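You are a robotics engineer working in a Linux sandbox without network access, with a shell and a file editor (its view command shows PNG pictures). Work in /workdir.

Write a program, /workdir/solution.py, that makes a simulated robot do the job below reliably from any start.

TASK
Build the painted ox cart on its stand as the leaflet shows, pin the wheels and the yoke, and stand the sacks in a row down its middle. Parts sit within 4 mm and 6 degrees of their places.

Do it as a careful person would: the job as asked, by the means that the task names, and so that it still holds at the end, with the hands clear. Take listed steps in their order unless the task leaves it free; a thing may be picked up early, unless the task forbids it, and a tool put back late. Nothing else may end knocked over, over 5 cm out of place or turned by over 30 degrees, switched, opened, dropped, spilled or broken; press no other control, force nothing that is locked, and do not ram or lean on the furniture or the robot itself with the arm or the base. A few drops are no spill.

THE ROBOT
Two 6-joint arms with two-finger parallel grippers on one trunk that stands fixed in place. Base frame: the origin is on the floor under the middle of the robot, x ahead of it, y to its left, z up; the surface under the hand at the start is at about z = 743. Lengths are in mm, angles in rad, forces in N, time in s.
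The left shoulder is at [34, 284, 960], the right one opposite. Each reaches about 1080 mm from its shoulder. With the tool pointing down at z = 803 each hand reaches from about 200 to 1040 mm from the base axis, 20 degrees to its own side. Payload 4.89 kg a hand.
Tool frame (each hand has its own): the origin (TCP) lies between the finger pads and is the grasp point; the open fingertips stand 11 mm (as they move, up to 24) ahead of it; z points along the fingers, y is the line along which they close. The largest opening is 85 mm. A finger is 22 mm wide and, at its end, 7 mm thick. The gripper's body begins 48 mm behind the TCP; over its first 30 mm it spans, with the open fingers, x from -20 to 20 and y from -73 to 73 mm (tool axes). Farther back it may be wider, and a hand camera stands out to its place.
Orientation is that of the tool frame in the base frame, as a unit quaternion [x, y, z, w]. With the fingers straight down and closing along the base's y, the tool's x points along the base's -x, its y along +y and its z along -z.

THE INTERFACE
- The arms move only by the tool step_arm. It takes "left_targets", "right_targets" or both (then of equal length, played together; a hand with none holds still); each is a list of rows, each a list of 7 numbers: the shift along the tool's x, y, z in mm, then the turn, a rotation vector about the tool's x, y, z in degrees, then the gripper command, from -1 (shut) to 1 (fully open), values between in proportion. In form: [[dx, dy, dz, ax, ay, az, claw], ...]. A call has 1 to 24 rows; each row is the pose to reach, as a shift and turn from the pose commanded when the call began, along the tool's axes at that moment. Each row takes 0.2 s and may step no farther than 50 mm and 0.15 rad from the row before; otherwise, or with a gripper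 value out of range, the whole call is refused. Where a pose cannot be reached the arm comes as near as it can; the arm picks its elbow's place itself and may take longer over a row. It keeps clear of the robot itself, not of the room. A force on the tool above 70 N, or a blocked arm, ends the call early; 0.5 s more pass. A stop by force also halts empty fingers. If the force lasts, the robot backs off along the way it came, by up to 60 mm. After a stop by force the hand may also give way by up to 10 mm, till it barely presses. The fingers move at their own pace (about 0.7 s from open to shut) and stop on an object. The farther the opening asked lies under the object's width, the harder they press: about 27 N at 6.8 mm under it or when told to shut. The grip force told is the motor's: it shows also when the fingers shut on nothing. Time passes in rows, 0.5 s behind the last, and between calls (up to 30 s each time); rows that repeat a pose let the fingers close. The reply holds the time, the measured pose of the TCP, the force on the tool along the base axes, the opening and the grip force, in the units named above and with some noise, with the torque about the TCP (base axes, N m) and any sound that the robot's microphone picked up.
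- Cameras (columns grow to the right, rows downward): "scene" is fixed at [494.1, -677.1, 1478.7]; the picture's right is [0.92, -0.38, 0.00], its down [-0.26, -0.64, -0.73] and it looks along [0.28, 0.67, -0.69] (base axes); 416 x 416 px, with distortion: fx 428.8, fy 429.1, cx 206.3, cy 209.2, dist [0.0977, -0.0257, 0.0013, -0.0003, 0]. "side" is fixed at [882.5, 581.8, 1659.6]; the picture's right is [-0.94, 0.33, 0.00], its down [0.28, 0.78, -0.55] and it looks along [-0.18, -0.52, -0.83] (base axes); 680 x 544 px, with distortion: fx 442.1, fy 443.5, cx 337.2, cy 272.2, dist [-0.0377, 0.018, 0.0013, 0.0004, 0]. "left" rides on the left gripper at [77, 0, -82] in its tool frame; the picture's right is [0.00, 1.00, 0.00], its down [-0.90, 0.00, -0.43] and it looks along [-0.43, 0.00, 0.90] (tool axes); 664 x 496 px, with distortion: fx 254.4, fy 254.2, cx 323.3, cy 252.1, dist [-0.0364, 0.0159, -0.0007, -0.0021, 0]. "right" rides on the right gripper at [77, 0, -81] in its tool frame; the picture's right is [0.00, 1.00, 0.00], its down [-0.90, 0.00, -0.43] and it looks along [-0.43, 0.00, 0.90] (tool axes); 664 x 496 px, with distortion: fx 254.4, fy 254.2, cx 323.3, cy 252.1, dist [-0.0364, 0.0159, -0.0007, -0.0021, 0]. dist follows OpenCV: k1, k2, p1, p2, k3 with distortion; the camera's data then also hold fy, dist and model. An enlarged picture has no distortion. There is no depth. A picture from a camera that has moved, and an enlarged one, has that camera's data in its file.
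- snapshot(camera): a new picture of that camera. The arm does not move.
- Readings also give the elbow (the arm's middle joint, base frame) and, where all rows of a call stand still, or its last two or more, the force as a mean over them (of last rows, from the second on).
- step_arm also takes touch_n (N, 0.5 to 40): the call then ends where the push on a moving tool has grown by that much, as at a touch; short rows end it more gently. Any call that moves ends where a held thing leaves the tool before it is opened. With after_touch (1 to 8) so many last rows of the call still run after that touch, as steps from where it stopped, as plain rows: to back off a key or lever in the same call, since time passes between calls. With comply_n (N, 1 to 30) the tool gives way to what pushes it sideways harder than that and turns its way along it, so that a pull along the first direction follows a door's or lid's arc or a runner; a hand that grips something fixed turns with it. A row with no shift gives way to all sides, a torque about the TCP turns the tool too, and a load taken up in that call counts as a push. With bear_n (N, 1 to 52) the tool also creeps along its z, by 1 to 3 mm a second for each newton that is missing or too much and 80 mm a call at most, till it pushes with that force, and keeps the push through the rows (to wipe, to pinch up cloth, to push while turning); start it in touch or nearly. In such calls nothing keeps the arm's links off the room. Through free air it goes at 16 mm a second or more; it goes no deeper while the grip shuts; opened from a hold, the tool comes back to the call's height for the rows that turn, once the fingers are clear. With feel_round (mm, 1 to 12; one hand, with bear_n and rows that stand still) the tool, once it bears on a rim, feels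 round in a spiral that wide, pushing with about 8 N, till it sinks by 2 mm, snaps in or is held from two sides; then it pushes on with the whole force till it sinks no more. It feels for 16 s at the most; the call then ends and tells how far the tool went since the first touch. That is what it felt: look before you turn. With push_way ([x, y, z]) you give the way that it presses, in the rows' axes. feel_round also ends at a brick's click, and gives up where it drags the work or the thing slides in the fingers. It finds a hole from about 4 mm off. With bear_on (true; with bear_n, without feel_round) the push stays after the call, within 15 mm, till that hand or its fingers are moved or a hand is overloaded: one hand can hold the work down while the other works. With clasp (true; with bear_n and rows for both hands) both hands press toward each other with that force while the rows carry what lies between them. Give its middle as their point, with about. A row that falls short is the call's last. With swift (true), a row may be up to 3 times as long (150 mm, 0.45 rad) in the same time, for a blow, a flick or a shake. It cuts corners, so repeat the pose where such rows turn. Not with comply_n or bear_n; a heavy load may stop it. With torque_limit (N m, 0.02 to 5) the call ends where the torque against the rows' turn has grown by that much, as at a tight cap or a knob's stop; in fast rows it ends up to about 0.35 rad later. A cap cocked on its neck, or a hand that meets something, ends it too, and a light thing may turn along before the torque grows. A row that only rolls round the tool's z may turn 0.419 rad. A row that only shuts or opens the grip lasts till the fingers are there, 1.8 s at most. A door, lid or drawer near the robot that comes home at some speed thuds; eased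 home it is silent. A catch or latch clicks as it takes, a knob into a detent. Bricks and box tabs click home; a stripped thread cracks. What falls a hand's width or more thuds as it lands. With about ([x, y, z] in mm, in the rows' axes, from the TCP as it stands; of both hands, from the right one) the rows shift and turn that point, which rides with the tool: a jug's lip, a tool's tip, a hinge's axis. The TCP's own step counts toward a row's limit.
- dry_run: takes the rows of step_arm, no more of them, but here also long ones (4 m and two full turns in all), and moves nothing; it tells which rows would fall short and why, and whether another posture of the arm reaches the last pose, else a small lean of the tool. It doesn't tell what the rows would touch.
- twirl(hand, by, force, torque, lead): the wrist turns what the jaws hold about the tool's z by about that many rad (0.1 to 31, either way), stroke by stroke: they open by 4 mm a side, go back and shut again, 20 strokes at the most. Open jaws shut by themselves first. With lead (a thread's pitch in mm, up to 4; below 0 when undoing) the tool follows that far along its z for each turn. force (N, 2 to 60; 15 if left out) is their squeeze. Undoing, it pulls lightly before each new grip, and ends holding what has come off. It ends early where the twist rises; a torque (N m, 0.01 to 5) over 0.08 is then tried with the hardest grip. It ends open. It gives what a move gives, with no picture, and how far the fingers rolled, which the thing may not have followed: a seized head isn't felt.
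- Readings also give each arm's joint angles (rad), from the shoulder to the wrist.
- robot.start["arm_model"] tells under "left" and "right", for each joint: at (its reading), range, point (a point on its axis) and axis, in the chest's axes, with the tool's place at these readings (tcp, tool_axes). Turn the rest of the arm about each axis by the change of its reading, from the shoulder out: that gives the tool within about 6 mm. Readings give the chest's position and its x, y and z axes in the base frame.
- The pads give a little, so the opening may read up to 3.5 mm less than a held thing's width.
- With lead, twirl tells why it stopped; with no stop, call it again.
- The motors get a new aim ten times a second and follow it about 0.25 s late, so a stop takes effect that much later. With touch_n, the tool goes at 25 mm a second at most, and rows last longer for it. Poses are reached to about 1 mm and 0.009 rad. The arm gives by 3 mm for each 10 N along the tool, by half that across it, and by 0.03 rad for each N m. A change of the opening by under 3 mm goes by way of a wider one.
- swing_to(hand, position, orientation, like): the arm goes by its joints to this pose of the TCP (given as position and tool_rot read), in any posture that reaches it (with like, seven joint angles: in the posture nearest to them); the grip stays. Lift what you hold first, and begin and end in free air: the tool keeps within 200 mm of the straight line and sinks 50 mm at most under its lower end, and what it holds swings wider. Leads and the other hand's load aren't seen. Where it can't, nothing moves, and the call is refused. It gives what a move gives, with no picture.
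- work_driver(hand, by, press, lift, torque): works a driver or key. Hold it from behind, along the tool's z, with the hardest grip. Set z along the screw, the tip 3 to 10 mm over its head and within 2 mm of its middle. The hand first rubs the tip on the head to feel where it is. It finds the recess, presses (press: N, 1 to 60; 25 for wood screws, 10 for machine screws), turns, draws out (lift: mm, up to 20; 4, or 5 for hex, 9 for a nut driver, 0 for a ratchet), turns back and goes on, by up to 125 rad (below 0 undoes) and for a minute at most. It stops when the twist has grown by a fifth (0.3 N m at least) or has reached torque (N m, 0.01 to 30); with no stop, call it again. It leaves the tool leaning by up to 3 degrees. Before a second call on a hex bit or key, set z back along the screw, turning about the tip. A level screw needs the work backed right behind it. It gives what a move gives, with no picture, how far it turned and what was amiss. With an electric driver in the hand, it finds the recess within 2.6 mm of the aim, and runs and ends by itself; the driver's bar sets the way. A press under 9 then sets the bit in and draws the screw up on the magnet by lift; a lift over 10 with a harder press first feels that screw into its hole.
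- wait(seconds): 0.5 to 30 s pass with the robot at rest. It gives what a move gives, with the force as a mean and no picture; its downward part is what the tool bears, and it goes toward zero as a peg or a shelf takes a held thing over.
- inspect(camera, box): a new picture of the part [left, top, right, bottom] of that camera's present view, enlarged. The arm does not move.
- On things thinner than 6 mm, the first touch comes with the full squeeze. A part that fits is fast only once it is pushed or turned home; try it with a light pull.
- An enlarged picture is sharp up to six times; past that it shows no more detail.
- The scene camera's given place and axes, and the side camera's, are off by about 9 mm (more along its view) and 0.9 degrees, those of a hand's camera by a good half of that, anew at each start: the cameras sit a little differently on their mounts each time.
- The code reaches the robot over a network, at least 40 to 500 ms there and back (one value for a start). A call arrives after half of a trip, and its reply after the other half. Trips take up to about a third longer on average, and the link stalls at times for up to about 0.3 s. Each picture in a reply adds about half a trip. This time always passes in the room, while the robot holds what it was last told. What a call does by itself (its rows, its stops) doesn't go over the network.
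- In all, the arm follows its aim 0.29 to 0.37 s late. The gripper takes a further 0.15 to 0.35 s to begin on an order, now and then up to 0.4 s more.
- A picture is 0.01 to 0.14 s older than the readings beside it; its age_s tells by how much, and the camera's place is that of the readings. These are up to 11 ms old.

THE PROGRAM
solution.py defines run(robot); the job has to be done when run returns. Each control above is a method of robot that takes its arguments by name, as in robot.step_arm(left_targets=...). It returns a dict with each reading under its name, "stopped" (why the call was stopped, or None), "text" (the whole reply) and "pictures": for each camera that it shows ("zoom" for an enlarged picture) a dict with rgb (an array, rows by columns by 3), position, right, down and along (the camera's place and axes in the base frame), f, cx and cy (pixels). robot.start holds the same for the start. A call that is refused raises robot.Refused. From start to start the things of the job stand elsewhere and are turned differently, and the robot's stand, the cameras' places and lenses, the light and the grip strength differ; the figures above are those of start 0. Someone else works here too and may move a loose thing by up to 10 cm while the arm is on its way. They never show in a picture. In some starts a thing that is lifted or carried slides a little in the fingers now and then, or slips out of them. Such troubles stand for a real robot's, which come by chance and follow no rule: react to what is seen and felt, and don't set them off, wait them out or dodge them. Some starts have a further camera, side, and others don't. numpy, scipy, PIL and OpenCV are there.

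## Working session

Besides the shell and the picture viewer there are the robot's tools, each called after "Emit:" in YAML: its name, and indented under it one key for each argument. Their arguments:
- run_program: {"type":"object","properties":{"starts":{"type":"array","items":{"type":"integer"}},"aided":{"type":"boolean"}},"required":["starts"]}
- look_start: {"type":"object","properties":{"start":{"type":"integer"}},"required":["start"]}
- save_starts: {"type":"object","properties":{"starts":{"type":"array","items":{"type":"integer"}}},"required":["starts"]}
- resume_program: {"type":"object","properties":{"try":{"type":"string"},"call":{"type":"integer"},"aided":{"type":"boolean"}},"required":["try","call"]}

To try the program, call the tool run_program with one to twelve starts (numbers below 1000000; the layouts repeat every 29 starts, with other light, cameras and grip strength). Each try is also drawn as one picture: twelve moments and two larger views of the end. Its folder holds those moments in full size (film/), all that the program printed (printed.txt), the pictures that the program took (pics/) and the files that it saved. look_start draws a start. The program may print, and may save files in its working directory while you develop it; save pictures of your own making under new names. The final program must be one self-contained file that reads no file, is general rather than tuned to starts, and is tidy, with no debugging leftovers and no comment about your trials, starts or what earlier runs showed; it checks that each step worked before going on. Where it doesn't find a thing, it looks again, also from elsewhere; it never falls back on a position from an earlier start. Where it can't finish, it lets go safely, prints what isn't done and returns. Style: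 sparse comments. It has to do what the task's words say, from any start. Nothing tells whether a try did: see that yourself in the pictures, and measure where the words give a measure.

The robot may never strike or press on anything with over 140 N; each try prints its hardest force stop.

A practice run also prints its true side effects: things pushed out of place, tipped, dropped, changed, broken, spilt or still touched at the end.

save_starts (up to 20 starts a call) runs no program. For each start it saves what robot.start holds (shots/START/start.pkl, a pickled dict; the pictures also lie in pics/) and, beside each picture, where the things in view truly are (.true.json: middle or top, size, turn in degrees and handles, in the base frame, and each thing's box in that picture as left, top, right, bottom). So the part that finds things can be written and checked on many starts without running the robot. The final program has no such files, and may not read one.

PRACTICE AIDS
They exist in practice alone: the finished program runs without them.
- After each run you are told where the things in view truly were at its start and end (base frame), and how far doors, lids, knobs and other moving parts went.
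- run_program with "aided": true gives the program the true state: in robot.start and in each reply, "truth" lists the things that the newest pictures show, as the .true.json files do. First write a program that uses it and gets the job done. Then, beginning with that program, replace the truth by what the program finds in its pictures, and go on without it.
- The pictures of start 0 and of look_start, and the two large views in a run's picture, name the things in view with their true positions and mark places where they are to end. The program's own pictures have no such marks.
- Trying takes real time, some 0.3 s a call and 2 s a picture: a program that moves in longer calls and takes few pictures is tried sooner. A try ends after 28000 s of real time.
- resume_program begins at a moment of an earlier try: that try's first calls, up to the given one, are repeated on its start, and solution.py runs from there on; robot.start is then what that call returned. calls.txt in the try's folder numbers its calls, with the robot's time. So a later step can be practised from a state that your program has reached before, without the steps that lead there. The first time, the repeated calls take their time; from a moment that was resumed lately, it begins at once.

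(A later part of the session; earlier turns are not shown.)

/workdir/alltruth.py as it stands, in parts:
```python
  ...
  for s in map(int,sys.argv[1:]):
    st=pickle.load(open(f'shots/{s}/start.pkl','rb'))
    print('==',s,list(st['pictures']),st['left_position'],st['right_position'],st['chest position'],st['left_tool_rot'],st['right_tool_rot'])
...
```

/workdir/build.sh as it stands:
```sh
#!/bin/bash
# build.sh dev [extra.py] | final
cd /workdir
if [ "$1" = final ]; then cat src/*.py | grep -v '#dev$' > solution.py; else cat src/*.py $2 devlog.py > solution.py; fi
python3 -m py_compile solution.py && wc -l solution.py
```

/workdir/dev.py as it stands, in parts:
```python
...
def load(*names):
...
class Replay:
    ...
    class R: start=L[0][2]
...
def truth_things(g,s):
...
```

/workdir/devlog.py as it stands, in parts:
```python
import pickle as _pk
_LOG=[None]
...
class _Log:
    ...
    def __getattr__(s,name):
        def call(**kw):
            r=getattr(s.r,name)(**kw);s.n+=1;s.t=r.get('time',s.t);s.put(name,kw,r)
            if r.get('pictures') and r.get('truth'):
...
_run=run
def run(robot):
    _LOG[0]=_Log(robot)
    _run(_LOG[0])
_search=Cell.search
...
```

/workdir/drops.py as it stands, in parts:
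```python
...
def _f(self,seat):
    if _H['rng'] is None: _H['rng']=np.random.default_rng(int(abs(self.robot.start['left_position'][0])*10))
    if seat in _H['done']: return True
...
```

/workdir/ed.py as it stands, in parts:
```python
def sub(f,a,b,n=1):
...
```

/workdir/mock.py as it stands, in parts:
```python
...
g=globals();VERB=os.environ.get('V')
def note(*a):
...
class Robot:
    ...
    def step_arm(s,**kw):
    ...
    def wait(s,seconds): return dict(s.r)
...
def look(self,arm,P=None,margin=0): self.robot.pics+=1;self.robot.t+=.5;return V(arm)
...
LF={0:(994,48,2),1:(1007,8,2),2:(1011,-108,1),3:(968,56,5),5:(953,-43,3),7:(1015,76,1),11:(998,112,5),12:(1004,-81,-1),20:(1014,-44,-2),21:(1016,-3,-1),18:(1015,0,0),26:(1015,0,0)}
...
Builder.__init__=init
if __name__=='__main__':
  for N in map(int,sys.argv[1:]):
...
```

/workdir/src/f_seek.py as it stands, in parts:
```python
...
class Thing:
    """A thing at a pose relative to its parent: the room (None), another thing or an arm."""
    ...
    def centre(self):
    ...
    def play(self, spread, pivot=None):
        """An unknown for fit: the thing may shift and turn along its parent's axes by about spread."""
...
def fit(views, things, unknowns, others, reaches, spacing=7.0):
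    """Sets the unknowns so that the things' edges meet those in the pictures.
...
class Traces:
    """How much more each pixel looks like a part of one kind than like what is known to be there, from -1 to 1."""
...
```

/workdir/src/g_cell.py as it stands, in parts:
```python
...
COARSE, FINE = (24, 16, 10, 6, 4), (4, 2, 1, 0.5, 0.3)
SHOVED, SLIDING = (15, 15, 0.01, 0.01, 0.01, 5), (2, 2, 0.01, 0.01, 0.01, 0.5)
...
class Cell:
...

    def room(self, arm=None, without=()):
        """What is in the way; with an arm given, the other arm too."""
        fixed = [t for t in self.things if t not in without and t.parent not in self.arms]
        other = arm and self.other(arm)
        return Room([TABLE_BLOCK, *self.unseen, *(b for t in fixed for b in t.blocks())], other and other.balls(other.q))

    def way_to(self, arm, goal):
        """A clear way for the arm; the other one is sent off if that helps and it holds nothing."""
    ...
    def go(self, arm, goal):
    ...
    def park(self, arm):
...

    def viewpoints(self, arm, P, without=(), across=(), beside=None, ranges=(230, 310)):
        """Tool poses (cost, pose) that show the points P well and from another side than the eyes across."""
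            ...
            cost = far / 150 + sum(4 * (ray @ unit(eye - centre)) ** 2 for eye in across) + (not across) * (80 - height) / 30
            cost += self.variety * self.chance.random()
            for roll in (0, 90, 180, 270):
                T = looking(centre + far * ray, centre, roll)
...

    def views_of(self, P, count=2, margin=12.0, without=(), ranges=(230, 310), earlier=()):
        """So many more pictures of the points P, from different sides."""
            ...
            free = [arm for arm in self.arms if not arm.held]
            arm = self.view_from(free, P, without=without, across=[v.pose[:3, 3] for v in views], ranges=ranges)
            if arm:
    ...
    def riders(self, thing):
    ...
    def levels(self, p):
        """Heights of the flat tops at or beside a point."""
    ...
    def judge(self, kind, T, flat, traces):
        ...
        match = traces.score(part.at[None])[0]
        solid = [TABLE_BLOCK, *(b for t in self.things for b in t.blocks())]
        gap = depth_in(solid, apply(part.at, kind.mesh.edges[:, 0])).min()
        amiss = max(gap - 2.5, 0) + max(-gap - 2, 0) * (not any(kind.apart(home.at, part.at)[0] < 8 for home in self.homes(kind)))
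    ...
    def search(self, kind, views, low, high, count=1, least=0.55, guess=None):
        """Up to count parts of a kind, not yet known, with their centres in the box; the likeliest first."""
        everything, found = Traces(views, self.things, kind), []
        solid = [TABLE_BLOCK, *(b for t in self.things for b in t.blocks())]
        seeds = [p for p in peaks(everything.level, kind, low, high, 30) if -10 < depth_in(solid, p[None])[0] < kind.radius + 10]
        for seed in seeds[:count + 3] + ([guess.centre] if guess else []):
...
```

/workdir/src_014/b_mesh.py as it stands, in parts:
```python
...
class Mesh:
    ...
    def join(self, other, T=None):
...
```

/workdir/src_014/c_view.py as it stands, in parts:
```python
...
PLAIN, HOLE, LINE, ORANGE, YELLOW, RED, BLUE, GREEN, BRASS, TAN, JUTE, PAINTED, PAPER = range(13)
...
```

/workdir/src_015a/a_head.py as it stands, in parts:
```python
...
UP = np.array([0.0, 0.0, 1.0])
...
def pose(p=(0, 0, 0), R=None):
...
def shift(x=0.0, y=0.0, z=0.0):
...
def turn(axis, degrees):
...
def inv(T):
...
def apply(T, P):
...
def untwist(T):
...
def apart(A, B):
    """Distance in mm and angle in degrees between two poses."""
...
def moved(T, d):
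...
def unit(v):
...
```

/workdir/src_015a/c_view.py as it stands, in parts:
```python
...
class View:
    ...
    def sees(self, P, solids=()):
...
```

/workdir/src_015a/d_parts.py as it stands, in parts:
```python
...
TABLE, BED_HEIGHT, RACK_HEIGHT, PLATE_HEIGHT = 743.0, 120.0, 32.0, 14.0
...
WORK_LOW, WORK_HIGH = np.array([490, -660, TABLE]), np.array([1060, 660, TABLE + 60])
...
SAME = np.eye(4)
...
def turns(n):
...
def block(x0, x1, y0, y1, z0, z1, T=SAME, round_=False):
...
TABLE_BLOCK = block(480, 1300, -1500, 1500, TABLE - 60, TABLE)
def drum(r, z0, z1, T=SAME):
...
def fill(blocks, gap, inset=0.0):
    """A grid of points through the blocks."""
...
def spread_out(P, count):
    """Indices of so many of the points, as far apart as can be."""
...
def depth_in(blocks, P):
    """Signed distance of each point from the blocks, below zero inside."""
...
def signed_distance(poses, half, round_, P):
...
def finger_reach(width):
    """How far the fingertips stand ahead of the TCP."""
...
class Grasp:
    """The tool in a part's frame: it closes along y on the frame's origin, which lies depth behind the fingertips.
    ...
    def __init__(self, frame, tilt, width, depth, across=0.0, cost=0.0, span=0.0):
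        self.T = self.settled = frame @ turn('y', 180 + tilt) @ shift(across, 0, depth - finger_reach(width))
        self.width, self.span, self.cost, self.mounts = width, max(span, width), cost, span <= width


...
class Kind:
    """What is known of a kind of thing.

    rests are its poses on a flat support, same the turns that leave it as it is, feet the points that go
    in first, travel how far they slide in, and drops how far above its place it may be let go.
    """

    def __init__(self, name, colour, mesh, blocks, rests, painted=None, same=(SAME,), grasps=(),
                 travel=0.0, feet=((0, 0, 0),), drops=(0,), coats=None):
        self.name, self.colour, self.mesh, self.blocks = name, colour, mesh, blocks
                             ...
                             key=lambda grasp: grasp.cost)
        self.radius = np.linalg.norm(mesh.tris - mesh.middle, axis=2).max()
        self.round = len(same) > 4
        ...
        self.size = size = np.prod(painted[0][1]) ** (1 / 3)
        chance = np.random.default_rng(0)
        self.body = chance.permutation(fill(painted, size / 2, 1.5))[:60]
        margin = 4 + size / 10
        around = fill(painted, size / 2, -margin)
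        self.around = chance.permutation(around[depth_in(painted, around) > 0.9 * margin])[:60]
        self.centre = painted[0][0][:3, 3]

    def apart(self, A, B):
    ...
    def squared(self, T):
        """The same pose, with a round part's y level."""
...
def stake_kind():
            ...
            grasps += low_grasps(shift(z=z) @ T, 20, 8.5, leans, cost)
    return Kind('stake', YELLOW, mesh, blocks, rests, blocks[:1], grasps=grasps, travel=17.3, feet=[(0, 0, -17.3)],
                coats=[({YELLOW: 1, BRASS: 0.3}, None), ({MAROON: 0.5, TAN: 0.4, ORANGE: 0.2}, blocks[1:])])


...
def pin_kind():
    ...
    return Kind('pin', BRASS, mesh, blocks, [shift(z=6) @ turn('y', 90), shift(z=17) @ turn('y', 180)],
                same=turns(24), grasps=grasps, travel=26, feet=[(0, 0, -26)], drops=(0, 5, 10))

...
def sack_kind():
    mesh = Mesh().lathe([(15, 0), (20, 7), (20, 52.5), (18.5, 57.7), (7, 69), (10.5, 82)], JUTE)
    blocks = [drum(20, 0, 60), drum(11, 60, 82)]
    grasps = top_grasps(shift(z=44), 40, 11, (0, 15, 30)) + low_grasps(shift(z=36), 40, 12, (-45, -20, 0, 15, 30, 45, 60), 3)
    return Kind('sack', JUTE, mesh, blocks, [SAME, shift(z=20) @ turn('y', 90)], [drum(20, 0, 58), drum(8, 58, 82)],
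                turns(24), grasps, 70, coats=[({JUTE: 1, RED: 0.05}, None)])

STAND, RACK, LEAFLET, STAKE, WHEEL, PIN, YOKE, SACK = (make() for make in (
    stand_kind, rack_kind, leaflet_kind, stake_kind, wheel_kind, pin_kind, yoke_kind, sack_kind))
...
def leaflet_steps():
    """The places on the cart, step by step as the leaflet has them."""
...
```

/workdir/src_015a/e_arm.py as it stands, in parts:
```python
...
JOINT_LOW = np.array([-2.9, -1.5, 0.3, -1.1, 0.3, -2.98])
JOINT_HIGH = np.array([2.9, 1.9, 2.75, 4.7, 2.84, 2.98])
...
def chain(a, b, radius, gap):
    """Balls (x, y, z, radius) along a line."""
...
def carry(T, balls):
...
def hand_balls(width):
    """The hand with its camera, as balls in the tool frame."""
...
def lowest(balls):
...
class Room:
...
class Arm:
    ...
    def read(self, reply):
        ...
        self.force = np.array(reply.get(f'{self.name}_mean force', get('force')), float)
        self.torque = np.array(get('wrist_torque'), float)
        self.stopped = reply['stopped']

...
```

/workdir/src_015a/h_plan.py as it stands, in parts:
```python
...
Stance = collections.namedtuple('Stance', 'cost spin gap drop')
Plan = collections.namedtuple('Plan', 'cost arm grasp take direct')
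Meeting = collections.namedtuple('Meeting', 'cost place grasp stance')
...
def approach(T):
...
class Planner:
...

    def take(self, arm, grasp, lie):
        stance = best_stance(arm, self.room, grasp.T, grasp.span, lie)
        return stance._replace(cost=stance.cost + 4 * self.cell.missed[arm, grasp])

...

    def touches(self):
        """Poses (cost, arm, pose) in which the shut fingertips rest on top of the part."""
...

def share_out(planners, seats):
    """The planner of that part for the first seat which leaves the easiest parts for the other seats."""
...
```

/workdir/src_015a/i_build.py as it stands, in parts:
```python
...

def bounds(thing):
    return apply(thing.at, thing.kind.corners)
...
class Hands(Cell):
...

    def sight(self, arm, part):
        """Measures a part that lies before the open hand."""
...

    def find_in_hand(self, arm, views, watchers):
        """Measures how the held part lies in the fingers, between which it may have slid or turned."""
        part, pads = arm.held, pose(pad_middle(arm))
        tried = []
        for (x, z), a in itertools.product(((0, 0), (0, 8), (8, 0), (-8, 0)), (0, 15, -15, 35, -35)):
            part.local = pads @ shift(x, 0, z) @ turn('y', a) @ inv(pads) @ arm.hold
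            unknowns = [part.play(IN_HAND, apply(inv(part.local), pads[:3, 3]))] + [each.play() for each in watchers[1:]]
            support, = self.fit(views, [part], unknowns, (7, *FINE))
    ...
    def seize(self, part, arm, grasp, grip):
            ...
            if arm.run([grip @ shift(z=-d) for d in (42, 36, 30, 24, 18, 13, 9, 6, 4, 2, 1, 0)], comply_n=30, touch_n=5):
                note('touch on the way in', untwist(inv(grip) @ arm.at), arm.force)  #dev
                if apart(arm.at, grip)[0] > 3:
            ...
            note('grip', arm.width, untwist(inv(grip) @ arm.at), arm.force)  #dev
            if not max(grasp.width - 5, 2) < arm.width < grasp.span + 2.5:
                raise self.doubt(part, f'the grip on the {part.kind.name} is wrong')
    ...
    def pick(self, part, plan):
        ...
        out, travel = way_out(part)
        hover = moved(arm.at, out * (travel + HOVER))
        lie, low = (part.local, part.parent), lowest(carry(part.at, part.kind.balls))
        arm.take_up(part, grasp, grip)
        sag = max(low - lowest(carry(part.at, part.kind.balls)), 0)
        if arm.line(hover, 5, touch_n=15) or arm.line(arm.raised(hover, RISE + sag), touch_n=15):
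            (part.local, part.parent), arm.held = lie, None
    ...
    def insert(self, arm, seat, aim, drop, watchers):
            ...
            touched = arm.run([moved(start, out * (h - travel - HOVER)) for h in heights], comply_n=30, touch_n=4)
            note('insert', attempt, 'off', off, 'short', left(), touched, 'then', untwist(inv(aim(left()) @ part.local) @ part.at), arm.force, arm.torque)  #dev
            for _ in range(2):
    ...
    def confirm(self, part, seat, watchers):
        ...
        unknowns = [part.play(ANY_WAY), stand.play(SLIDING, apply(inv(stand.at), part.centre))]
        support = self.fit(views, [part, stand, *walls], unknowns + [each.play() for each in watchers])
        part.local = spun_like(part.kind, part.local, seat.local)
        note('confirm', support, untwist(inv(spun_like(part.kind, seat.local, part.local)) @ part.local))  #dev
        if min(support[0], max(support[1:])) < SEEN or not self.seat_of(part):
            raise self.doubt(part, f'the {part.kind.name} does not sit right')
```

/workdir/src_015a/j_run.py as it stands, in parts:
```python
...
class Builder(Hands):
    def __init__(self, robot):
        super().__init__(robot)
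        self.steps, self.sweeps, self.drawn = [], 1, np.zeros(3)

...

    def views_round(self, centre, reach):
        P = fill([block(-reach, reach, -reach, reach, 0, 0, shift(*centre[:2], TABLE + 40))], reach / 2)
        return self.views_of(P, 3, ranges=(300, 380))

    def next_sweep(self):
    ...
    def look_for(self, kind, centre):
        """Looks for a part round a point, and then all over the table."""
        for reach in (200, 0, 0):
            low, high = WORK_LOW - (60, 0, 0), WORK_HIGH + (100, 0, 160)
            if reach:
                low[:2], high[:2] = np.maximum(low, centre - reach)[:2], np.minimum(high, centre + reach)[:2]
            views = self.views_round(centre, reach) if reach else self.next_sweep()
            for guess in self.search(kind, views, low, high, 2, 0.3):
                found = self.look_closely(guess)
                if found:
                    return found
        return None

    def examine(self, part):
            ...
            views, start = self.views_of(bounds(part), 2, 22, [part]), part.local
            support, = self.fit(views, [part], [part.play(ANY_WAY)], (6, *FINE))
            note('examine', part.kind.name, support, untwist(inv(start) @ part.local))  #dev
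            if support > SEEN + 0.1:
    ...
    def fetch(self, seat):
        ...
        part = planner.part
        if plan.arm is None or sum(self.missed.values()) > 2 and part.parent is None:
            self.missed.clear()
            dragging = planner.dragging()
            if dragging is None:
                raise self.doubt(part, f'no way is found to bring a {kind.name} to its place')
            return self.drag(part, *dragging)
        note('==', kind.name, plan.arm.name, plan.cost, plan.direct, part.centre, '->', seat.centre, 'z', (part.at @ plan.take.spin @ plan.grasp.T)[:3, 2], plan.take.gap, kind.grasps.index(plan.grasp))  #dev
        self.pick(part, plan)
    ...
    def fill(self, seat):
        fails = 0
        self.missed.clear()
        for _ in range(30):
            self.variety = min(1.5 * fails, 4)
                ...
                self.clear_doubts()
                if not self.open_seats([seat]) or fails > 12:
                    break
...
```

```bash
cd /workdir; cat > /tmp/e1.py <<'E'
from ed import sub
# --- parts
sub('d','''        self.width, self.span, self.cost, self.mounts = width, max(span, width), cost, span <= width
''','''        self.frame, self.width, self.span, self.cost, self.mounts = frame, width, max(span, width), cost, span <= width
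''')
sub('d','''    rests are its poses on a flat support, same the turns that leave it as it is, feet the points that go
    in first, travel how far they slide in, and drops how far above its place it may be let go.
''','''    rests are its poses on a flat support, same the turns that leave it as it is, feet the points that go
    in first, travel how far they slide in, and drops how far above its place it may be let go. painted
    are the blocks that bear its colour, coats the shares of colours on them, and waists further frames
    and widths at which it can be pinched.
''')
sub('d','drops=(0,), coats=None):','drops=(0,), coats=None, waists=()):')
sub('d','''        self.radius = np.linalg.norm(mesh.tris''','''        self.waists = [*{id(g.frame): (g.frame, g.width) for g in grasps if g.mounts}.values(), *waists]
        self.radius = np.linalg.norm(mesh.tris''')
sub('d','''    return Kind('stake', YELLOW, mesh, blocks, rests, blocks[:1], grasps=grasps, travel=17.3, feet=[(0, 0, -17.3)],
''','''    return Kind('stake', YELLOW, mesh, blocks, rests, blocks[:1], grasps=grasps, travel=17.3, feet=[(0, 0, -17.3)],
                waists=[(shift(z=z) @ T, width) for z, width in ((66, 20), (4, 20), (-11, 12)) for T in turns(4)[:2]],
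''')
sub('d','''same=turns(24), grasps=grasps, travel=26, feet=[(0, 0, -26)], drops=(0, 5, 10))''','''same=turns(24), grasps=grasps, travel=26, feet=[(0, 0, -26)], drops=(0, 5, 10), waists=[(shift(z=-15), 4.4)])''')
sub('d','''    blocks = [drum(20, 0, 60), drum(11, 60, 82)]''','''    blocks = [drum(20, 0, 58), drum(10.5, 58, 82), drum(15, 58, 63)]''')
sub('d','''turns(24), grasps, 70, coats=[({JUTE: 1, RED: 0.05}, None)])''','''turns(24), grasps, 70, coats=[({JUTE: 1, RED: 0.05}, None)], waists=[(shift(z=77), 21), (shift(z=12), 40)])''')
# --- views
sub('g','''    def viewpoints(self, arm, P, without=(), across=(), beside=None, ranges=(230, 310)):''','''    def viewpoints(self, arm, P, without=(), across=(), beside=None, ranges=(230, 310), steep=0):''')
sub('g','''            cost += self.variety * self.chance.random()
''','''            cost += max(steep - height, 0) / 8 + self.variety * self.chance.random()
''')
sub('g','''ranges=(230, 310), earlier=()):''','''ranges=(230, 310), steep=35, earlier=()):''')
sub('g','''for v in views], ranges=ranges)''','''for v in views], ranges=ranges, steep=steep)''')
sub('j','''    def views_round(self, centre, reach):
        P = fill([block(-reach, reach, -reach, reach, 0, 0, shift(*centre[:2], TABLE + 40))], reach / 2)
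        return self.views_of(P, 3, ranges=(300, 380))
''','''    def views_round(self, centre, reach, earlier=()):
        """Three pictures of the flat tops round a point, mainly of what the earlier ones don't show twice."""
        low, high = np.maximum(centre - reach, WORK_LOW), np.minimum(centre + reach, WORK_HIGH)
        P = fill([block(low[0], high[0], low[1], high[1], TABLE, TABLE)], reach / 7)
        P = np.array([(*p[:2], level + 6) for p in P for level in self.levels(p)])
        P = P[depth_in([b for t in self.things for b in t.blocks()], P) > 0]
        solids = [(t.kind.mesh, t.at) for t in self.things]
        hidden = sum((view.sees(P, solids) for view in earlier), np.zeros(len(P))) < 2
        return self.views_of(P[hidden] if hidden.any() else P, 3, 30, ranges=(300, 380), steep=35 if earlier else 50)
''')
sub('j','''        for reach in (200, 0, 0):
            low, high = WORK_LOW - (60, 0, 0), WORK_HIGH + (100, 0, 160)
            if reach:
                low[:2], high[:2] = np.maximum(low, centre - reach)[:2], np.minimum(high, centre + reach)[:2]
            views = self.views_round(centre, reach) if reach else self.next_sweep()
            for guess in self.search(kind, views, low, high, 2, 0.3):
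                found = self.look_closely(guess)
                if found:
                    return found
        return None
''','''        centre, views, checked = np.clip(centre, WORK_LOW, WORK_HIGH), [], []
        for reach in (180, 240, np.inf):
            views += self.views_round(centre, reach, views) if np.isfinite(reach) else self.next_sweep()
            margin = np.array([reach + 40, reach + 40, np.inf])
            low, high = np.maximum(WORK_LOW - (60, 0, 0), centre - margin), np.minimum(WORK_HIGH + (100, 0, 160), centre + margin)
            for guess in self.search(kind, views, low, high, 2, 0.25):
                if all(np.linalg.norm(guess.centre - p) > 15 for p in checked):
                    checked.append(guess.centre)
                    found = self.look_closely(guess)
                    if found:
                        return found
        self.in_vain += 1
        return None
''')
sub('j','''        self.steps, self.sweeps, self.drawn = [], 1, np.zeros(3)''','''        self.steps, self.sweeps, self.in_vain, self.drawn = [], 1, 0, np.zeros(3)''')
sub('j','''        fails = 0
        self.missed.clear()
        for _ in range(30):''','''        fails = self.in_vain = 0
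        self.missed.clear()
        for _ in range(26):''')
sub('j','''or fails > 12:''','''or fails > 10 or self.in_vain > 2:''')
# --- routes: the lowest detours first
sub('e','''            chance = np.random.default_rng(0)
            for _ in range(150):
                a, b = (self.joints(moved(T, chance.uniform((-1, -1, 0), (1, 1, 1.5)) * chance.uniform(20, 130)), 0.05)
                        for T, *_ in ends)
                middle = (qa + qb) / 2 + chance.normal((-0.1, -0.3, 0, 0, 0, 0), 0.25)
                yield [a, np.clip(middle, JOINT_LOW, JOINT_HIGH), b]
''','''            chance = np.random.default_rng(0)
            middles = np.clip((qa + qb) / 2 + chance.normal((-0.1, -0.25, 0, 0, 0, 0), 0.25, (200, 6)), JOINT_LOW, JOINT_HIGH)
            for middle in sorted(middles, key=lambda q: sum(apart(self.tool(q), T)[0] for T, *_ in ends)):
                a, b = (self.joints(moved(T, chance.uniform((-1, -1, 0), (1, 1, 1.5)) * chance.uniform(20, 130)), 0.05)
                        for T, *_ in ends)
                yield [a, middle, b]
''')
sub('e','''        self.torque = np.array(get('wrist_torque'), float)
''','')
sub('i',', arm.force, arm.torque)',', arm.force)')
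sub('j',', arm.force, arm.torque)',', arm.force)')
# --- planner
sub('h',"""Plan = collections.namedtuple('Plan', 'cost arm grasp take direct')""","""Plan = collections.namedtuple('Plan', 'cost arm grasp take direct aside', defaults=[0 * UP])""")
sub('h','''    def take(self, arm, grasp, lie):
        stance = best_stance(arm, self.room, grasp.T, grasp.span, lie)
''','''    def slides(self, shifts):
        """Whether the part gets no nearer to anything than it is, when so shifted."""
        skin = carry(self.part.at, np.insert(self.kind.skin[0], 3, 0, axis=1))
        tight = min(self.room.clearance(skin), 0.5) - 1
        return all(self.room.clearance(carry(pose(d), skin)) > tight for d in shifts)

    @functools.cached_property
    def covered(self):
        return self.part.parent is None and not self.slides(np.outer(np.arange(5, 61, 8), UP))

    def take(self, arm, grasp, lie):
        stance = NO_STANCE if lie is self.part and self.covered else best_stance(arm, self.room, grasp.T, grasp.span, lie)
''')
a=open('src/h_plan.py').read();i=a.index('    def touches(self)');j=a.index('def share_out')
new='''    def pinches(self):
        """Grasps (cost, grasp, gap) drawn at random all over the part, for which the hand has room."""
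        kind, at, chance = self.kind, self.part.at, self.cell.chance
        room = [b for b in self.cell.blocks(without=[self.part]) if depth_in([b], self.part.centre[None])[0] < 200 + kind.radius]
        drawn = collections.defaultdict(list)
        for _ in range(9000):
            (frame, width), spin = (each[chance.integers(len(each))] for each in (kind.waists, kind.same))
            tilt, depth, across = chance.uniform((-180, 2, -9), (180, 13, 9))
            grasp, gap = Grasp(spin @ frame, tilt, width, depth, across), chance.choice((1.5, 3, 5))
            T = at @ grasp.T
            if T[2, 2] < 0 and abs(T[2, 1]) < 0.93:
                grasp.cost = 8 + 2 * abs(T[2, 1]) + 6 / depth + 2 / gap + np.linalg.norm(T[:3, 3] - self.part.centre) / 40
                grasp.mounts = False
                drawn[round(width + 2 * gap)].append((grasp, gap, T))
        options = []
        for opening, group in drawn.items():
            for balls, blocks in itertools.product((hand_balls(opening)[::7], hand_balls(opening)), (room, self.part.blocks())):
                poses = np.reshape([T for *_, T in group], (-1, 4, 4))
                P = balls[:, :3] @ poses[:, :3, :3].swapaxes(1, 2) + poses[:, None, :3, 3]
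                gaps = depth_in(blocks, P.reshape(-1, 3)).reshape(-1, len(balls)) - balls[:, 3]
                group = list(itertools.compress(group, gaps.min(1) > 0.3))
            options += [(grasp.cost, grasp, gap) for grasp, gap, _ in group]
        return sorted(options, key=by_cost)

    def way_aside(self, arm, grip, width):
        """How far the hand has to draw the part aside before it can lift it, or None."""
        back = unit(-grip[:3, 2] * (1, 1, 0))
        for far, side in [(0, 0), *itertools.product((30, 60, 100, 140), (0, 35, -35, 70, -70))]:
            way = far * turn('z', side)[:3, :3] @ back
            shifts = [*(np.linspace(0, way, far // 10 + 1) + HOVER * UP), *(way + np.outer(np.arange(10, 61, 10), UP))]
            if self.slides(shifts) and np.isfinite(passage(arm, self.room, [moved(grip, d) for d in shifts], width, 20)):
                return way
        return None

    def rescue(self):
        """A rough grasp on a part that lies awkwardly, good enough to bring it into the open."""
        options = []
        for (cost, grasp, gap), arm in itertools.product(self.pinches()[:150], self.cell.arms):
            cost += passage(arm, self.room, approach(self.part.at @ grasp.T), grasp.width + 2 * gap, 5)
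            options.append(Plan(cost, arm, grasp, Stance(0, SAME, gap, 0), False))
        for plan in sorted((plan for plan in options if np.isfinite(plan.cost)), key=by_cost)[:25]:
            way = self.way_aside(plan.arm, self.part.at @ plan.grasp.T, plan.grasp.width)
            if way is not None:
                return plan._replace(aside=way)
        return NO_PLAN

    def touches(self):
        """Poses (cost, arm, pose) in which the shut fingertips rest on top of the part."""
        blocks, tips = self.part.blocks(), hand_balls(0)
        P = self.cell.chance.permutation(fill(blocks, 8, 5))[:14]
        for _ in range(60):
            P = P + 1.5 * UP * (depth_in(blocks, P) < 0)[:, None]
        options = []
        for p, (tilt, azimuths), roll in itertools.product(P, ((0, 1), (30, 8), (55, 8), (70, 8)), turns(4)):
            for yaw, arm in itertools.product(turns(azimuths), self.cell.arms):
                T = pose(p) @ yaw @ turn('y', 180 - tilt) @ roll @ shift(z=-finger_reach(0))
                T = moved(T, (p[2] - lowest(carry(T, tips))) * UP)
                cost = passage(arm, self.room, [T] + approach(moved(T, 8 * UP))[2:], 0, 1.0)
                if np.isfinite(cost) and Room(blocks).clearance(carry(moved(T, 8 * UP), tips)) > 2:
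                    options.append((cost + tilt / 60 + np.linalg.norm(p - self.part.centre) / 40, arm, T))
        return sorted(options, key=by_cost)

    def dragging(self):
        """The arm, its pose and the way to draw the part into the open, or None."""
        skin = apply(self.part.at, self.kind.skin[0])
        walls = [b for b in self.cell.blocks(without=[self.part]) if fill([b], 1e4)[:, 2].max() > skin[:, 2].min() + 4]
        ways = []
        for yaw, far in itertools.product(turns(24), (30, 60, 100, 150, 210)):
            way = far * yaw[:3, 0]
            end = self.part.centre + way
            if (skin + way)[:, 0].min() > WORK_LOW[0] + 20 and self.slides(np.linspace(0, way, far // 8 + 1)[1:]):
                free = min(depth_in(walls, skin + way).min(), 30) + self.room.clearance(chain(end + 70 * UP, end + 170 * UP, 50, 20)) / 2
                ways.append((0.05 * far + 0.2 * max(np.hypot(*end[:2]) - 820, 0) - free + 2 * self.cell.variety * self.cell.chance.random(), way))
        for (_, way), (_, arm, T) in itertools.product(sorted(ways, key=by_cost)[:20], self.touches()[:60]):
            poses = [moved(T, d) for d in np.linspace(way, 0, int(np.linalg.norm(way) / 20) + 1)] + approach(moved(T, way + 8 * UP))[2:]
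            if np.isfinite(passage(arm, self.room, poses, 0, 0.4 * len(poses))):
                return arm, T, way
        return None


'''
open('src/h_plan.py','w').write(a[:i]+new+a[j:])
sub('g','''    def room(self, arm=None, without=()):
        """What is in the way; with an arm given, the other arm too."""
        fixed = [t for t in self.things if t not in without and t.parent not in self.arms]
        other = arm and self.other(arm)
        return Room([TABLE_BLOCK, *self.unseen, *(b for t in fixed for b in t.blocks())], other and other.balls(other.q))
''','''    def blocks(self, without=()):
        """The table and what is on it."""
        fixed = [t for t in self.things if t not in without and t.parent not in self.arms]
        return [TABLE_BLOCK, *(b for t in fixed for b in t.blocks())]

    def room(self, arm=None, without=()):
        """What is in the way; with an arm given, the other arm too."""
        other = arm and self.other(arm)
        return Room(self.blocks(without) + self.unseen, other and other.balls(other.q))
''')
sub('g','''        solid = [TABLE_BLOCK, *(b for t in self.things for b in t.blocks())]
        gap = depth_in(solid, apply''','''        gap = depth_in(self.blocks(), apply''')
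sub('g','''        everything, found = Traces(views, self.things, kind), []
        solid = [TABLE_BLOCK, *(b for t in self.things for b in t.blocks())]
''','''        everything, solid, found = Traces(views, self.things, kind), self.blocks(), []
''')
sub('j','''        P = P[depth_in([b for t in self.things for b in t.blocks()], P) > 0]''','''        P = P[depth_in(self.blocks(), P) > 0]''')
sub('j','''        if plan.arm is None or sum(self.missed.values()) > 2 and part.parent is None:
            self.missed.clear()
            dragging = planner.dragging()
            if dragging is None:
                raise self.doubt(part, f'no way is found to bring a {kind.name} to its place')
            return self.drag(part, *dragging)
''','''        awkward = sum(self.missed.values()) > 2 and part.parent is None
        if plan.arm is None and not awkward:
            plan = planner.rescue()
        if plan.arm is None or awkward:
            self.missed.clear()
            dragging = planner.dragging()
            if dragging is None:
                raise self.doubt(part, f'no way is found to bring a {kind.name} to its place')
            return self.drag(part, *dragging)
''')
sub('j','plan.take.gap, kind.grasps.index(plan.grasp))','plan.take.gap, kind.grasps.index(plan.grasp) if plan.grasp in kind.grasps else plan.aside)')
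# --- hands
sub('i','''            if not max(grasp.width - 5, 2) < arm.width''','''            if not max(grasp.width - (5 if grasp.mounts else 10), 1.5) < arm.width''')
sub('i','''        hover = moved(arm.at, out * (travel + HOVER))
        lie, low''','''        hover = moved(arm.at, out * (travel + HOVER))
        way = [hover, moved(hover, plan.aside)] if plan.aside.any() else [hover]
        lie, low''')
sub('i','''        if arm.line(hover, 5, touch_n=15) or arm.line(arm.raised(hover, RISE + sag), touch_n=15):''','''        if any(arm.line(T, 5, touch_n=15) for T in way) or arm.line(arm.raised(way[-1], RISE + sag), touch_n=15):''')
a=open('src/i_build.py').read();i=a.index('    def sight(self');j=a.index('    def find_in_hand')
new='''    def best_fit(self, part, starts, measure):
        """Measures the part from each of these poses on, and leaves it as it fits best; the first is favoured."""
        tried = []
        for part.local in starts:
            tried.append((measure(), part.local))
        note('  fits', [t[0] for t in tried]) if len(tried) > 1 else 0  #dev
        support, part.local = tried[np.argmax([support + 0.04 * (k == 0) for k, (support, _) in enumerate(tried)])]
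        return support

    def sight(self, arm, part):
        """Measures a part that lies before the open hand."""
        views, holder = [self.look(arm, bounds(part), 25)], part.parent
        before, start = part.at, part.local
        if holder:
            self.fit(views, [holder, *self.riders(holder)], [holder.play((3, 3, 0.01, 0.01, 0.01, 1))], (6, 3, 1.5))
        spread = SLIDING if part is self.stand else IN_SLOT if holder else ON_TABLE if lies_flat(part) else LEANING
        measure = lambda: self.fit(views, [part], [part.play(spread)], FINE[1:] if holder else (6, *FINE))[0]
        support = self.best_fit(part, spins(part), measure)
        if holder and support < 0.7:
            foot = pose(apply(start, part.kind.centre) * (1, 1, 0) - way_out(part)[1] * UP)
            leans = [foot @ turn(axis, lean) @ inv(foot) @ start for axis in 'xy' for lean in (3, -3)]
            support = self.best_fit(part, [start, *leans], measure)
        note('sight', part.kind.name, support, untwist(inv(before) @ part.at))  #dev
        if support < SEEN - 0.035 * self.variety:
            part.local = start
            raise self.doubt(part, f'the {part.kind.name} is not where it was')
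        if part.kind.apart(before, part.at)[1] > 25:
            raise self.doubt(part, f'the {part.kind.name} is turned another way')

'''
open('src/i_build.py','w').write(a[:i]+new+a[j:])
sub('i','''def bounds(thing):''','''def spins(part):
    """The part's pose, and those that differ from it by a stake's grooves alone."""
    return [part.local @ spin for spin in turns(4 if part.kind is STAKE else 1)]


def bounds(thing):''')
sub('i','''        tried = []
        for (x, z), a in itertools.product(((0, 0), (0, 8), (8, 0), (-8, 0)), (0, 15, -15, 35, -35)):
            part.local = pads @ shift(x, 0, z) @ turn('y', a) @ inv(pads) @ arm.hold
            unknowns''','''        slid = itertools.product(((0, 0), (0, 8), (8, 0), (-8, 0)), (0, 15, -15, 35, -35))
        starts = [pads @ shift(x, 0, z) @ turn('y', a) @ inv(pads) @ arm.hold for (x, z), a in slid]
        twins = [arm.hold @ twin for twin in part.kind.twins]
        tried = []
        for part.local in starts + [T for T in twins if depth_in(part.kind.blocks, apply(inv(T), pads[None, :3, 3]))[0] < 5]:
            unknowns''')
sub('i','''        support = self.fit(views, [part, stand, *walls], unknowns + [each.play() for each in watchers])
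''','''        support = self.fit(views, [part, stand, *walls], unknowns + [each.play() for each in watchers])
        if part.kind is STAKE:
            self.best_fit(part, spins(part), lambda: self.fit(views, [part], [part.play(IN_SEAT)], FINE[1:])[0])
''')
sub('j','''            support, = self.fit(views, [part], [part.play(ANY_WAY)], (6, *FINE))
''','''            support = self.best_fit(part, spins(part), lambda: self.fit(views, [part], [part.play(ANY_WAY)], (6, *FINE))[0])
''')
E
./py /tmp/e1.py && ./build.sh dev && time ./py mock.py 0 2>&1 | tail -5; grep -n "arm.width *[<>] *2\b" src/*
```

```text
2589 solution.py
0 The cart is built, pinned and loaded.
   robot 951s calls 289 pics 137 picks 17 cpu 27s
src/i_build.py:313:            if arm.width > 2:
src/j_run.py:123:                if arm.width < 2:
src/j_run.py:297:                if arm.held and arm.width > 2:
real	0m27.576s
user	0m27.221s
sys	0m0.205s
```

```bash
cd /workdir; cat runs/013*/notes.txt | grep -E " == | grip " | awk '$3=="=="{k=$4} $3=="grip"{a[k]=a[k]" "$4} END{for(k in a) print k,a[k]}'
cat > phys.py <<'E'
"""tiny rigid body drop simulator (dev only)"""
import numpy as np
from scipy.spatial.transform import Rotation
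def setup(g):
    globals().update({k:g[k] for k in('signed_distance','apply','pose','depth_in','fill','unit','spread_out')})
_C={}
def body(kind):
    if kind not in _C:
        V=np.unique(kind.mesh.tris.reshape(-1,3).round(2),axis=0);rng=np.random.default_rng(0)
        Q=rng.uniform(kind.mesh.low,kind.mesh.high,(40000,3));d=depth_in(kind.blocks,Q);I=Q[d<0];S=Q[(d<0)&(d>-.7)]
        E=kind.mesh.edges[~kind.mesh.marks];E=np.concatenate([np.linspace(a,b,int(np.linalg.norm(b-a)/6)+2) for a,b in E[:,:2]]);E=E[spread_out(E,min(len(E),120))]
        S=S[spread_out(S,{'wheel':200,'side':150,'gate':120}.get(kind.name,40))]
        c=I.mean(0);r=I-c;J=(r*r).sum(1).mean()*np.eye(3)-r.T@r/len(r)
        _C[kind]=(np.r_[V,E,S]-c,c,J,np.linalg.inv(J))
    return _C[kind]
def drop(kind,T,blocks,v=(0,0,0),w=(0,0,0),mu=.5,zeta=.35,tmax=3.):
    P,c,J,Ji=body(kind);poses,half,rnd=(np.array(k) for k in zip(*blocks));R=T[:3,:3].copy();x=apply(T,c);v=np.array(v,float);w=np.array(w,float)
    dt=4e-4;rad=np.linalg.norm(P,axis=1).max();om=700.;calm=0;near=None;sub=None
    for it in range(int(tmax/dt)):
        if it%8==0:
            m=2+(np.linalg.norm(v)+np.linalg.norm(w)*rad)*8*dt*1.3
            near=np.flatnonzero(signed_distance(poses,half,rnd,x[None])[:,0]<rad+m);sub=None
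            if len(near):
                d=signed_distance(poses[near],half[near],rnd[near],P@R.T+x);k=(d<m);near=near[k.any(1)];sub=P[k.any(0)] if k.any() else None
        a=np.array([0,0,-9810.]);tq=np.zeros(3)
        if sub is not None:
            r=sub@R.T;A=(poses[near],half[near],rnd[near]);d=signed_distance(*A,r+x).min(0);k=d<0
            if k.any():
                r,d=r[k],d[k];n=len(r);Q=r+x
                N=unit(signed_distance(*A,(Q[None]+.01*np.eye(3)[:,None]).reshape(-1,3)).min(0).reshape(3,n).T-d[:,None])
                u=v+r@np.array([[0,w[2],-w[1]],[-w[2],0,w[0]],[w[1],-w[0],0]]);un=(u*N).sum(1);ut=u-un[:,None]*N;s=np.sqrt((ut*ut).sum(1))+1e-9
                Jw=R@Ji@R.T;rn=np.cross(r,N);me=1/(1+((rn@Jw)*rn).sum(1))/n
                fn=np.maximum(me*(-om*om*d-2*zeta*om*un),0)
                rt=np.cross(r,ut/s[:,None]);mt=1/(1+((rt@Jw)*rt).sum(1))/n
                F=fn[:,None]*N-ut/s[:,None]*np.minimum(mu*fn,.7*mt*s/dt)[:,None]
                a=a+F.sum(0);tq=np.cross(r,F).sum(0);w=w*(1-6*dt)
        wl=R.T@w;w=w+dt*R@Ji@(R.T@tq-np.cross(wl,J@wl));v=v+dt*a;x=x+dt*v
        th=w*dt;K=np.array([[0,-th[2],th[1]],[th[2],0,-th[0]],[-th[1],th[0],0]]);R=(np.eye(3)+K+K@K/2)@R
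        if it%50==0: U,_,Vt=np.linalg.svd(R);R=U@Vt
        calm=calm+1 if np.linalg.norm(v)+np.linalg.norm(w)*rad<9 else 0
        if calm>250 or x[2]<650: break
    U,_,Vt=np.linalg.svd(R);R=U@Vt
    return pose(x-R@c,R)
E
cat > mockp.py <<'E'
"""mockp.py seed n [kinds]: one seat at a time, the part slips somewhere on the carry and lands by phys.py"""
from mock import *
import mock,phys,io,contextlib
G=mock.g;phys.setup(G);H={};LOG=[]
def note(*a):
    if a[0]=='==': LOG.append(f"take:{a[2][0]}{'D' if a[4] else 'd' if not isinstance(a[-1],np.ndarray) else 'RESCUE'+(str(a[-1].round()) if a[-1].any() else '')}")
    if a[0]=='onward': LOG.append('hand' if a[5] is not None else 'letgo' if a[4] is None else 'put')
    if a[0]=='drag': LOG.append(f'DRAG{np.linalg.norm(a[1]):.0f}')
    if VERB: print('   ',*[np.round(x,1) if isinstance(x,(float,np.ndarray)) else x for x in a])
G['note']=note
def land(B,kind,T,v=(0,0,0)):
    T=phys.drop(kind,T,B.blocks(),v,H['rng'].normal(size=3)*.5,zeta=H['rng'].uniform(.25,.6));p=Thing(kind,kind.squared(T))
    LOG.append(f'[{p.centre.round()} z{T[:3,2].round(1)}]'.replace('. ',' ').replace('  ',' '));H.setdefault('lie',p.at);return p if p.centre[2]>740 else None
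def look_for(self,kind,centre):
    if 'fell' not in H: self.in_vain+=5;return None
    self.views_round(centre,180);p=land(self,kind,*H.pop('fell'))
    if p: self.views_of(bounds(p),2,35)
    return p
def look_closely(self,guess):
    self.views_of(bounds(guess),2,35);return land(self,guess.kind,moved(guess.at,.5*UP)) if H.get('dropped') else guess
Builder.look_for=look_for;Builder.look_closely=look_closely;Builder.examine=mock._ex
_follow=Arm.follow
def fo(self,stops):
    if not(self.held and H['due']): return _follow(self,stops)
    H['due']=False;H['dropped']=True
    qs=[stops[0]]+[q for a,b in zip(stops,stops[1:]) for q in self.between(a,b,24,6.5)];k=int(H['rng'].uniform(0,1)*(len(qs)-1))+1
    poses=[self.tool(q) for q in qs[:k+1]];self.run(poses[1:]);H['fell']=(self.held.at,(poses[-1]-poses[-2])[:3,3]*5);self.robot.w[self.name]=0;self.run([self.at])
    raise Mishap('dropped')
Arm.follow=fo
def case(seed,names):
    rng=np.random.default_rng(seed);N=mock.N=int(rng.integers(29));R=Robot(N);B=Builder(R);B.things=truth_things(G,N);B.stand=B.things[0];B.unseen=[]
    lf=[t for t in B.things if t.kind is LEAFLET][0];lf.local=shift(*LF[N][:2],743)@turn('z',LF[N][2]) if N in LF else shift(1010,0,743)
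    for _ in range(2): B.things.append(Thing(SACK,pose(Planner(B,Thing(SACK)).places[-1])))
    for name,kind,places in leaflet_steps(): B.steps+=[(name,s) for s in sorted((Thing(kind,T,B.stand) for T in places),key=lambda s:-s.centre[0])]
    B.seats=[s for _,s in B.steps];ks=[k for k,s in enumerate(B.seats) if not names or s.kind.name in names];k=ks[rng.integers(len(ks))]
    for s in B.seats[:k]:
        p=min(B.loose(s.kind),key=lambda p:np.linalg.norm(p.centre-s.centre));p.local,p.parent=s.local,B.stand
    H.clear();H.update(rng=rng,due=True);LOG.clear();R.w.update(left=0,right=0)
    for a in B.arms: B.park(a)
    t0=time.time();R.t=0;out=io.StringIO()
    with contextlib.redirect_stdout(sys.stdout if VERB else out): ok=B.fill(B.seats[k])
    errs=[l[14:-1] for l in out.getvalue().splitlines() if 'dropped' not in l]
    return ok,f"{seed} L{N} {B.steps[k][0]} {'ok' if ok else 'FAIL'} {R.t:.0f}s cpu{time.time()-t0:.0f} "+' '.join(LOG[1:14])+(' !'+str(dict(collections.Counter(errs))) if errs else ''),B
if __name__=='__main__':
    for seed in range(int(sys.argv[1]),int(sys.argv[1])+int(sys.argv[2])):
        print(case(seed,sys.argv[3:])[1],flush=True)
E
timeout 240 ./py mockp.py 0 40 > /tmp/m0.txt 2>&1 & timeout 240 ./py mockp.py 100 40 > /tmp/m1.txt 2>&1; wait; cat /tmp/m0.txt /tmp/m1.txt | cut -c1-260
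```

```text
side  6 6 6 5.7 5.9 6 5.8 6.1
yoke  17.7 17.9
wheel  27.9 27.1 27.9 28 28 28.3 27.6 28
sack  39 39 39
gate  6.2 6.1 5.9 6 6.2 6.1 6.1 6.2 6
pin  12.5 12.5 12.4 12.5 12.3 12.5
stake  20.1 19.9 20.1 20.1 20.2 20.1 20.2 19.8 20.1 20 20.2 19.8 19.8 20 20.2 20.2 18.3
0 L24 wheel pin ok 91s cpu9 [[640 324 749.] z[1 0.1 0 ]] take:lD
1 L13 wheel ok 196s cpu10 [[ 784 -159 771.] z[ 0.1 -0.4 -0.9]] take:ld hand put
2 L24 gate ok 147s cpu51 [[826 203 754.] z[-0.2 -1  0.2]] take:ld put
3 L23 stake ok 89s cpu4 [[ 763 -326 804.] z[ 0 -0.8 -0.6]] take:rD
4 L21 sack ok 166s cpu16 [[ 787 -243 795.] z[-0.1 1 -0 ]] take:rd put [[596 320 772.] z[0 0 1.]] take:lD
5 L19 yoke pin ok 171s cpu23 [[682 53 763.] z[-1  0.3 0 ]] DRAG150 [[608 182 749.] z[-1  0.2 0 ]] take:lD
6 L12 wheel ok 138s cpu6 [[ 862 -410 794.] z[ 0 -0 -1.]] take:rd hand put
7 L27 wheel pin ok 138s cpu10 [[ 956 -111 749.] z[-0.7 -0.7 0 ]] take:rD
8 L20 gate ok 131s cpu8 [[649  2 941.] z[0.1 0.6 0.8]] take:lD
9 L12 sack ok 102s cpu5 [[ 680 -266 763.] z[-0.3 -1 -0 ]] take:rD
10 L22 sack ok 149s cpu7 [[ 795 -403 763.] z[-0.6 -0.8 -0 ]] take:rd put [[ 590 -120 772.] z[-0 0 1.]] take:lD
11 L3 stake ok 111s cpu3 [[759 47 767.] z[-0.6 0.8 -0 ]] take:rD
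12 L17 gate ok 235s cpu50 [[892 97 866.] z[-0.5 -0.9 0 ]] take:ld hand hand put
13 L25 sack ok 132s cpu9 [[990 65 763.] z[ 0.1 1 -0 ]] take:rD
14 L4 sack ok 91s cpu5 [[845 425 763.] z[ 1 -0.2 -0 ]] take:rD
15 L27 wheel pin ok 101s cpu18 put [[901 448 749.] z[-1 0 0.]] take:lD
16 L15 wheel ok 95s cpu4 [[862 174 780.] z[ 0 -0 1.]] take:lD
100 L22 sack ok 103s cpu6 [[970 59 763.] z[ 0.1 -1 -0 ]] take:lD
101 L8 sack ok 142s cpu7 [[826 437 763.] z[ 0.1 1 -0 ]] take:ld put [[590 300 772.] z[0 0 1.]] take:lD
102 L12 stake ok 117s cpu6 [[591 -9 767.] z[-0.1 -1  0 ]] take:rD
103 L16 gate ok 141s cpu25 [[787 167 767.] z[-1 -0.1 0 ]] take:ld hand put
104 L20 sack ok 151s cpu15 [[694 20 894.] z[0.5 0.5 0.7]] take:lD
105 L8 wheel pin ok 144s cpu13 [[846 156 749.] z[-0.9 -0.5 0 ]] take:lD
106 L15 sack ok 150s cpu7 [[ 676 -510 763.] z[0.2 1 0 ]] take:rd put [[ 590 -200 772.] z[-0 0 1.]] take:lD
107 L3 wheel pin ok 141s cpu29 put [[ 627 -197 749.] z[-0.9 -0.5 0 ]] take:rD
108 L0 sack ok 100s cpu5 [[ 981 -128 763.] z[ 0.3 1 -0 ]] take:lD
109 L16 wheel ok 116s cpu6 [[ 825 -114 830.] z[-0.2 -0.8 0.6]] take:rD
110 L17 sack ok 110s cpu4 [[860 321 795.] z[-0 1 0.]] take:lD
111 L13 stake ok 91s cpu2 [[ 742 -319 785.] z[ 0.5 -0.9 0 ]] take:rD
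112 L5 stake ok 127s cpu6 [[930 86 753.] z[-0.2 1  0 ]] take:rD
113 L8 stake ok 96s cpu3 [[ 633 -249 753.] z[ 0.9 -0.4 0 ]] take:rD
114 L4 yoke ok 116s cpu13 [[573 -10 757.] z[-0 -0 1.]] take:lD
115 L18 wheel pin ok 136s cpu10 [[772 102 749.] z[-0.5 -0.8 0 ]] take:lD
116 L6 stake ok 132s cpu7 [[739 64 915.] z[-0 -0 1.]] take:lD
117 L3 sack ok 137s cpu7 [[557 -82 763.] z[-0.8 -0.6 -0 ]] take:rD
118 L11 sack ok 124s cpu7 [[828 42 895.] z[-0.6 0.3 0.8]] take:lD
119 L12 sack ok 167s cpu14 [[675 30 783.] z[ 0 -0.8 0.7]] take:lRESCUE[30. -1.  0.] put [[ 591 -310 763.] z[-0.7 0.7 0 ]] take:rD
120 L9 sack ok 95s cpu6 [[590 147 763.] z[ 1 0 -0.]] take:lD
121 L7 wheel pin ok 199s cpu30 [[638 16 750.] z[-0.9 -0.3 -0.3]] take:ld put [[ 605 -331 749.] z[0.7 0.7 0 ]] take:rD
122 L25 sack ok 101s cpu5 [[716 534 763.] z[-1 0 -0.]] take:lD
```

```bash
cd /workdir; cat > wheels.py <<'E'
# ---- dev harness: on some starts only the wheels are done, and each is let fall on its hub first
_W={'done':[],'on':None}
_KEYS=(625.8,)+__KEYS__
def _won(self): return any(abs(self.robot.start['left_position'][0]-k)<.3 for k in _KEYS)
_fill=Builder.fill
def _f(self,seat):
    if not _won(self): return _fill(self,seat)
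    if seat.kind is WHEEL and seat not in _W['done']:
        self.doubts=[t for t in self.doubts if t.kind is not PIN]
        if not _fill(self,seat): note('FAILED SEAT',seat.kind.name)
    return True
Builder.fill=_f
_mount=Builder.mount
def _m(self,arm,seat):
    if _won(self) and seat not in _W['done']:
        _W['done'].append(seat)
        for p,yaw,spin in itertools.product(Planner(self,arm.held).places,turns(8),turns(24)):
            T=pose(p+110*UP)@yaw@turn('y',104)@spin@inv(arm.held.local)
            if T[2,2]<-.4 and abs(T[2,1])<.2 and arm.joints(T) is not None:
                stops=self.way_to(arm,T)
                if stops:
                    arm.follow(stops);self.robot.step_arm(**{arm.name+'_targets':[[0,0,0,0,0,0,.5]]*2+[[0,0,-d,0,0,0,.5] for d in(30,60,90)]});arm.read(self.robot.wait(seconds=1));note('DROP',arm.held.centre)
                    raise Mishap('dropped on purpose')
    return _mount(self,arm,seat)
Builder.mount=_m
E
./py - <<'E'
import pickle
k={s:pickle.load(open(f'shots/{s}/start.pkl','rb'))['left_position'][0] for s in range(40)};print(k)
s=open('wheels.py').read().replace('(625.8,)+__KEYS__',repr((k[0],k[5])));open('wheels.py','w').write(s)
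s=open('devlog.py').read()
if '_time' not in s:
    s=s.replace("import pickle as _pk","import pickle as _pk,time as _time\n_T0=_time.time()")
    s=s.replace("            r=getattr(s.r,name)(**kw);","            if s.t>2300: note('TIME CAP');print('TIME CAP');raise SystemExit\n            r=getattr(s.r,name)(**kw);")
    s=s.replace("    _run(_LOG[0])","    try: _run(_LOG[0])\n    except SystemExit: pass\n    note('END real',int(_time.time()-_T0),'cpu',int(_time.process_time()))")
    open('devlog.py','w').write(s)
E
./build.sh dev wheels.py
(nice -n 19 timeout 3000 ./py mockp.py 200 400 > /tmp/m2.txt 2>&1 &)
```

```text
{0: 625.8, 1: 559.3, 2: 522.9, 3: 600.0, 4: 548.9, 5: 540.5, 6: 637.0, 7: 543.3, 8: 529.5, 9: 544.7, 10: 603.3, 11: 537.0, 12: 605.3, 13: 578.9, 14: 557.1, 15: 538.7, 16: 565.2, 17: 538.4, 18: 549.9, 19: 547.3, 20: 610.4, 21: 564.4, 22: 660.3, 23: 530.2, 24: 521.3, 25: 617.5, 26: 624.3, 27: 547.7, 28: 539.9, 29: 593.6, 30: 620.2, 31: 544.4, 32: 553.7, 33: 542.2, 34: 551.4, 35: 505.1, 36: 663.1, 37: 607.0, 38: 551.2, 39: 558.4}
2618 solution.py
```

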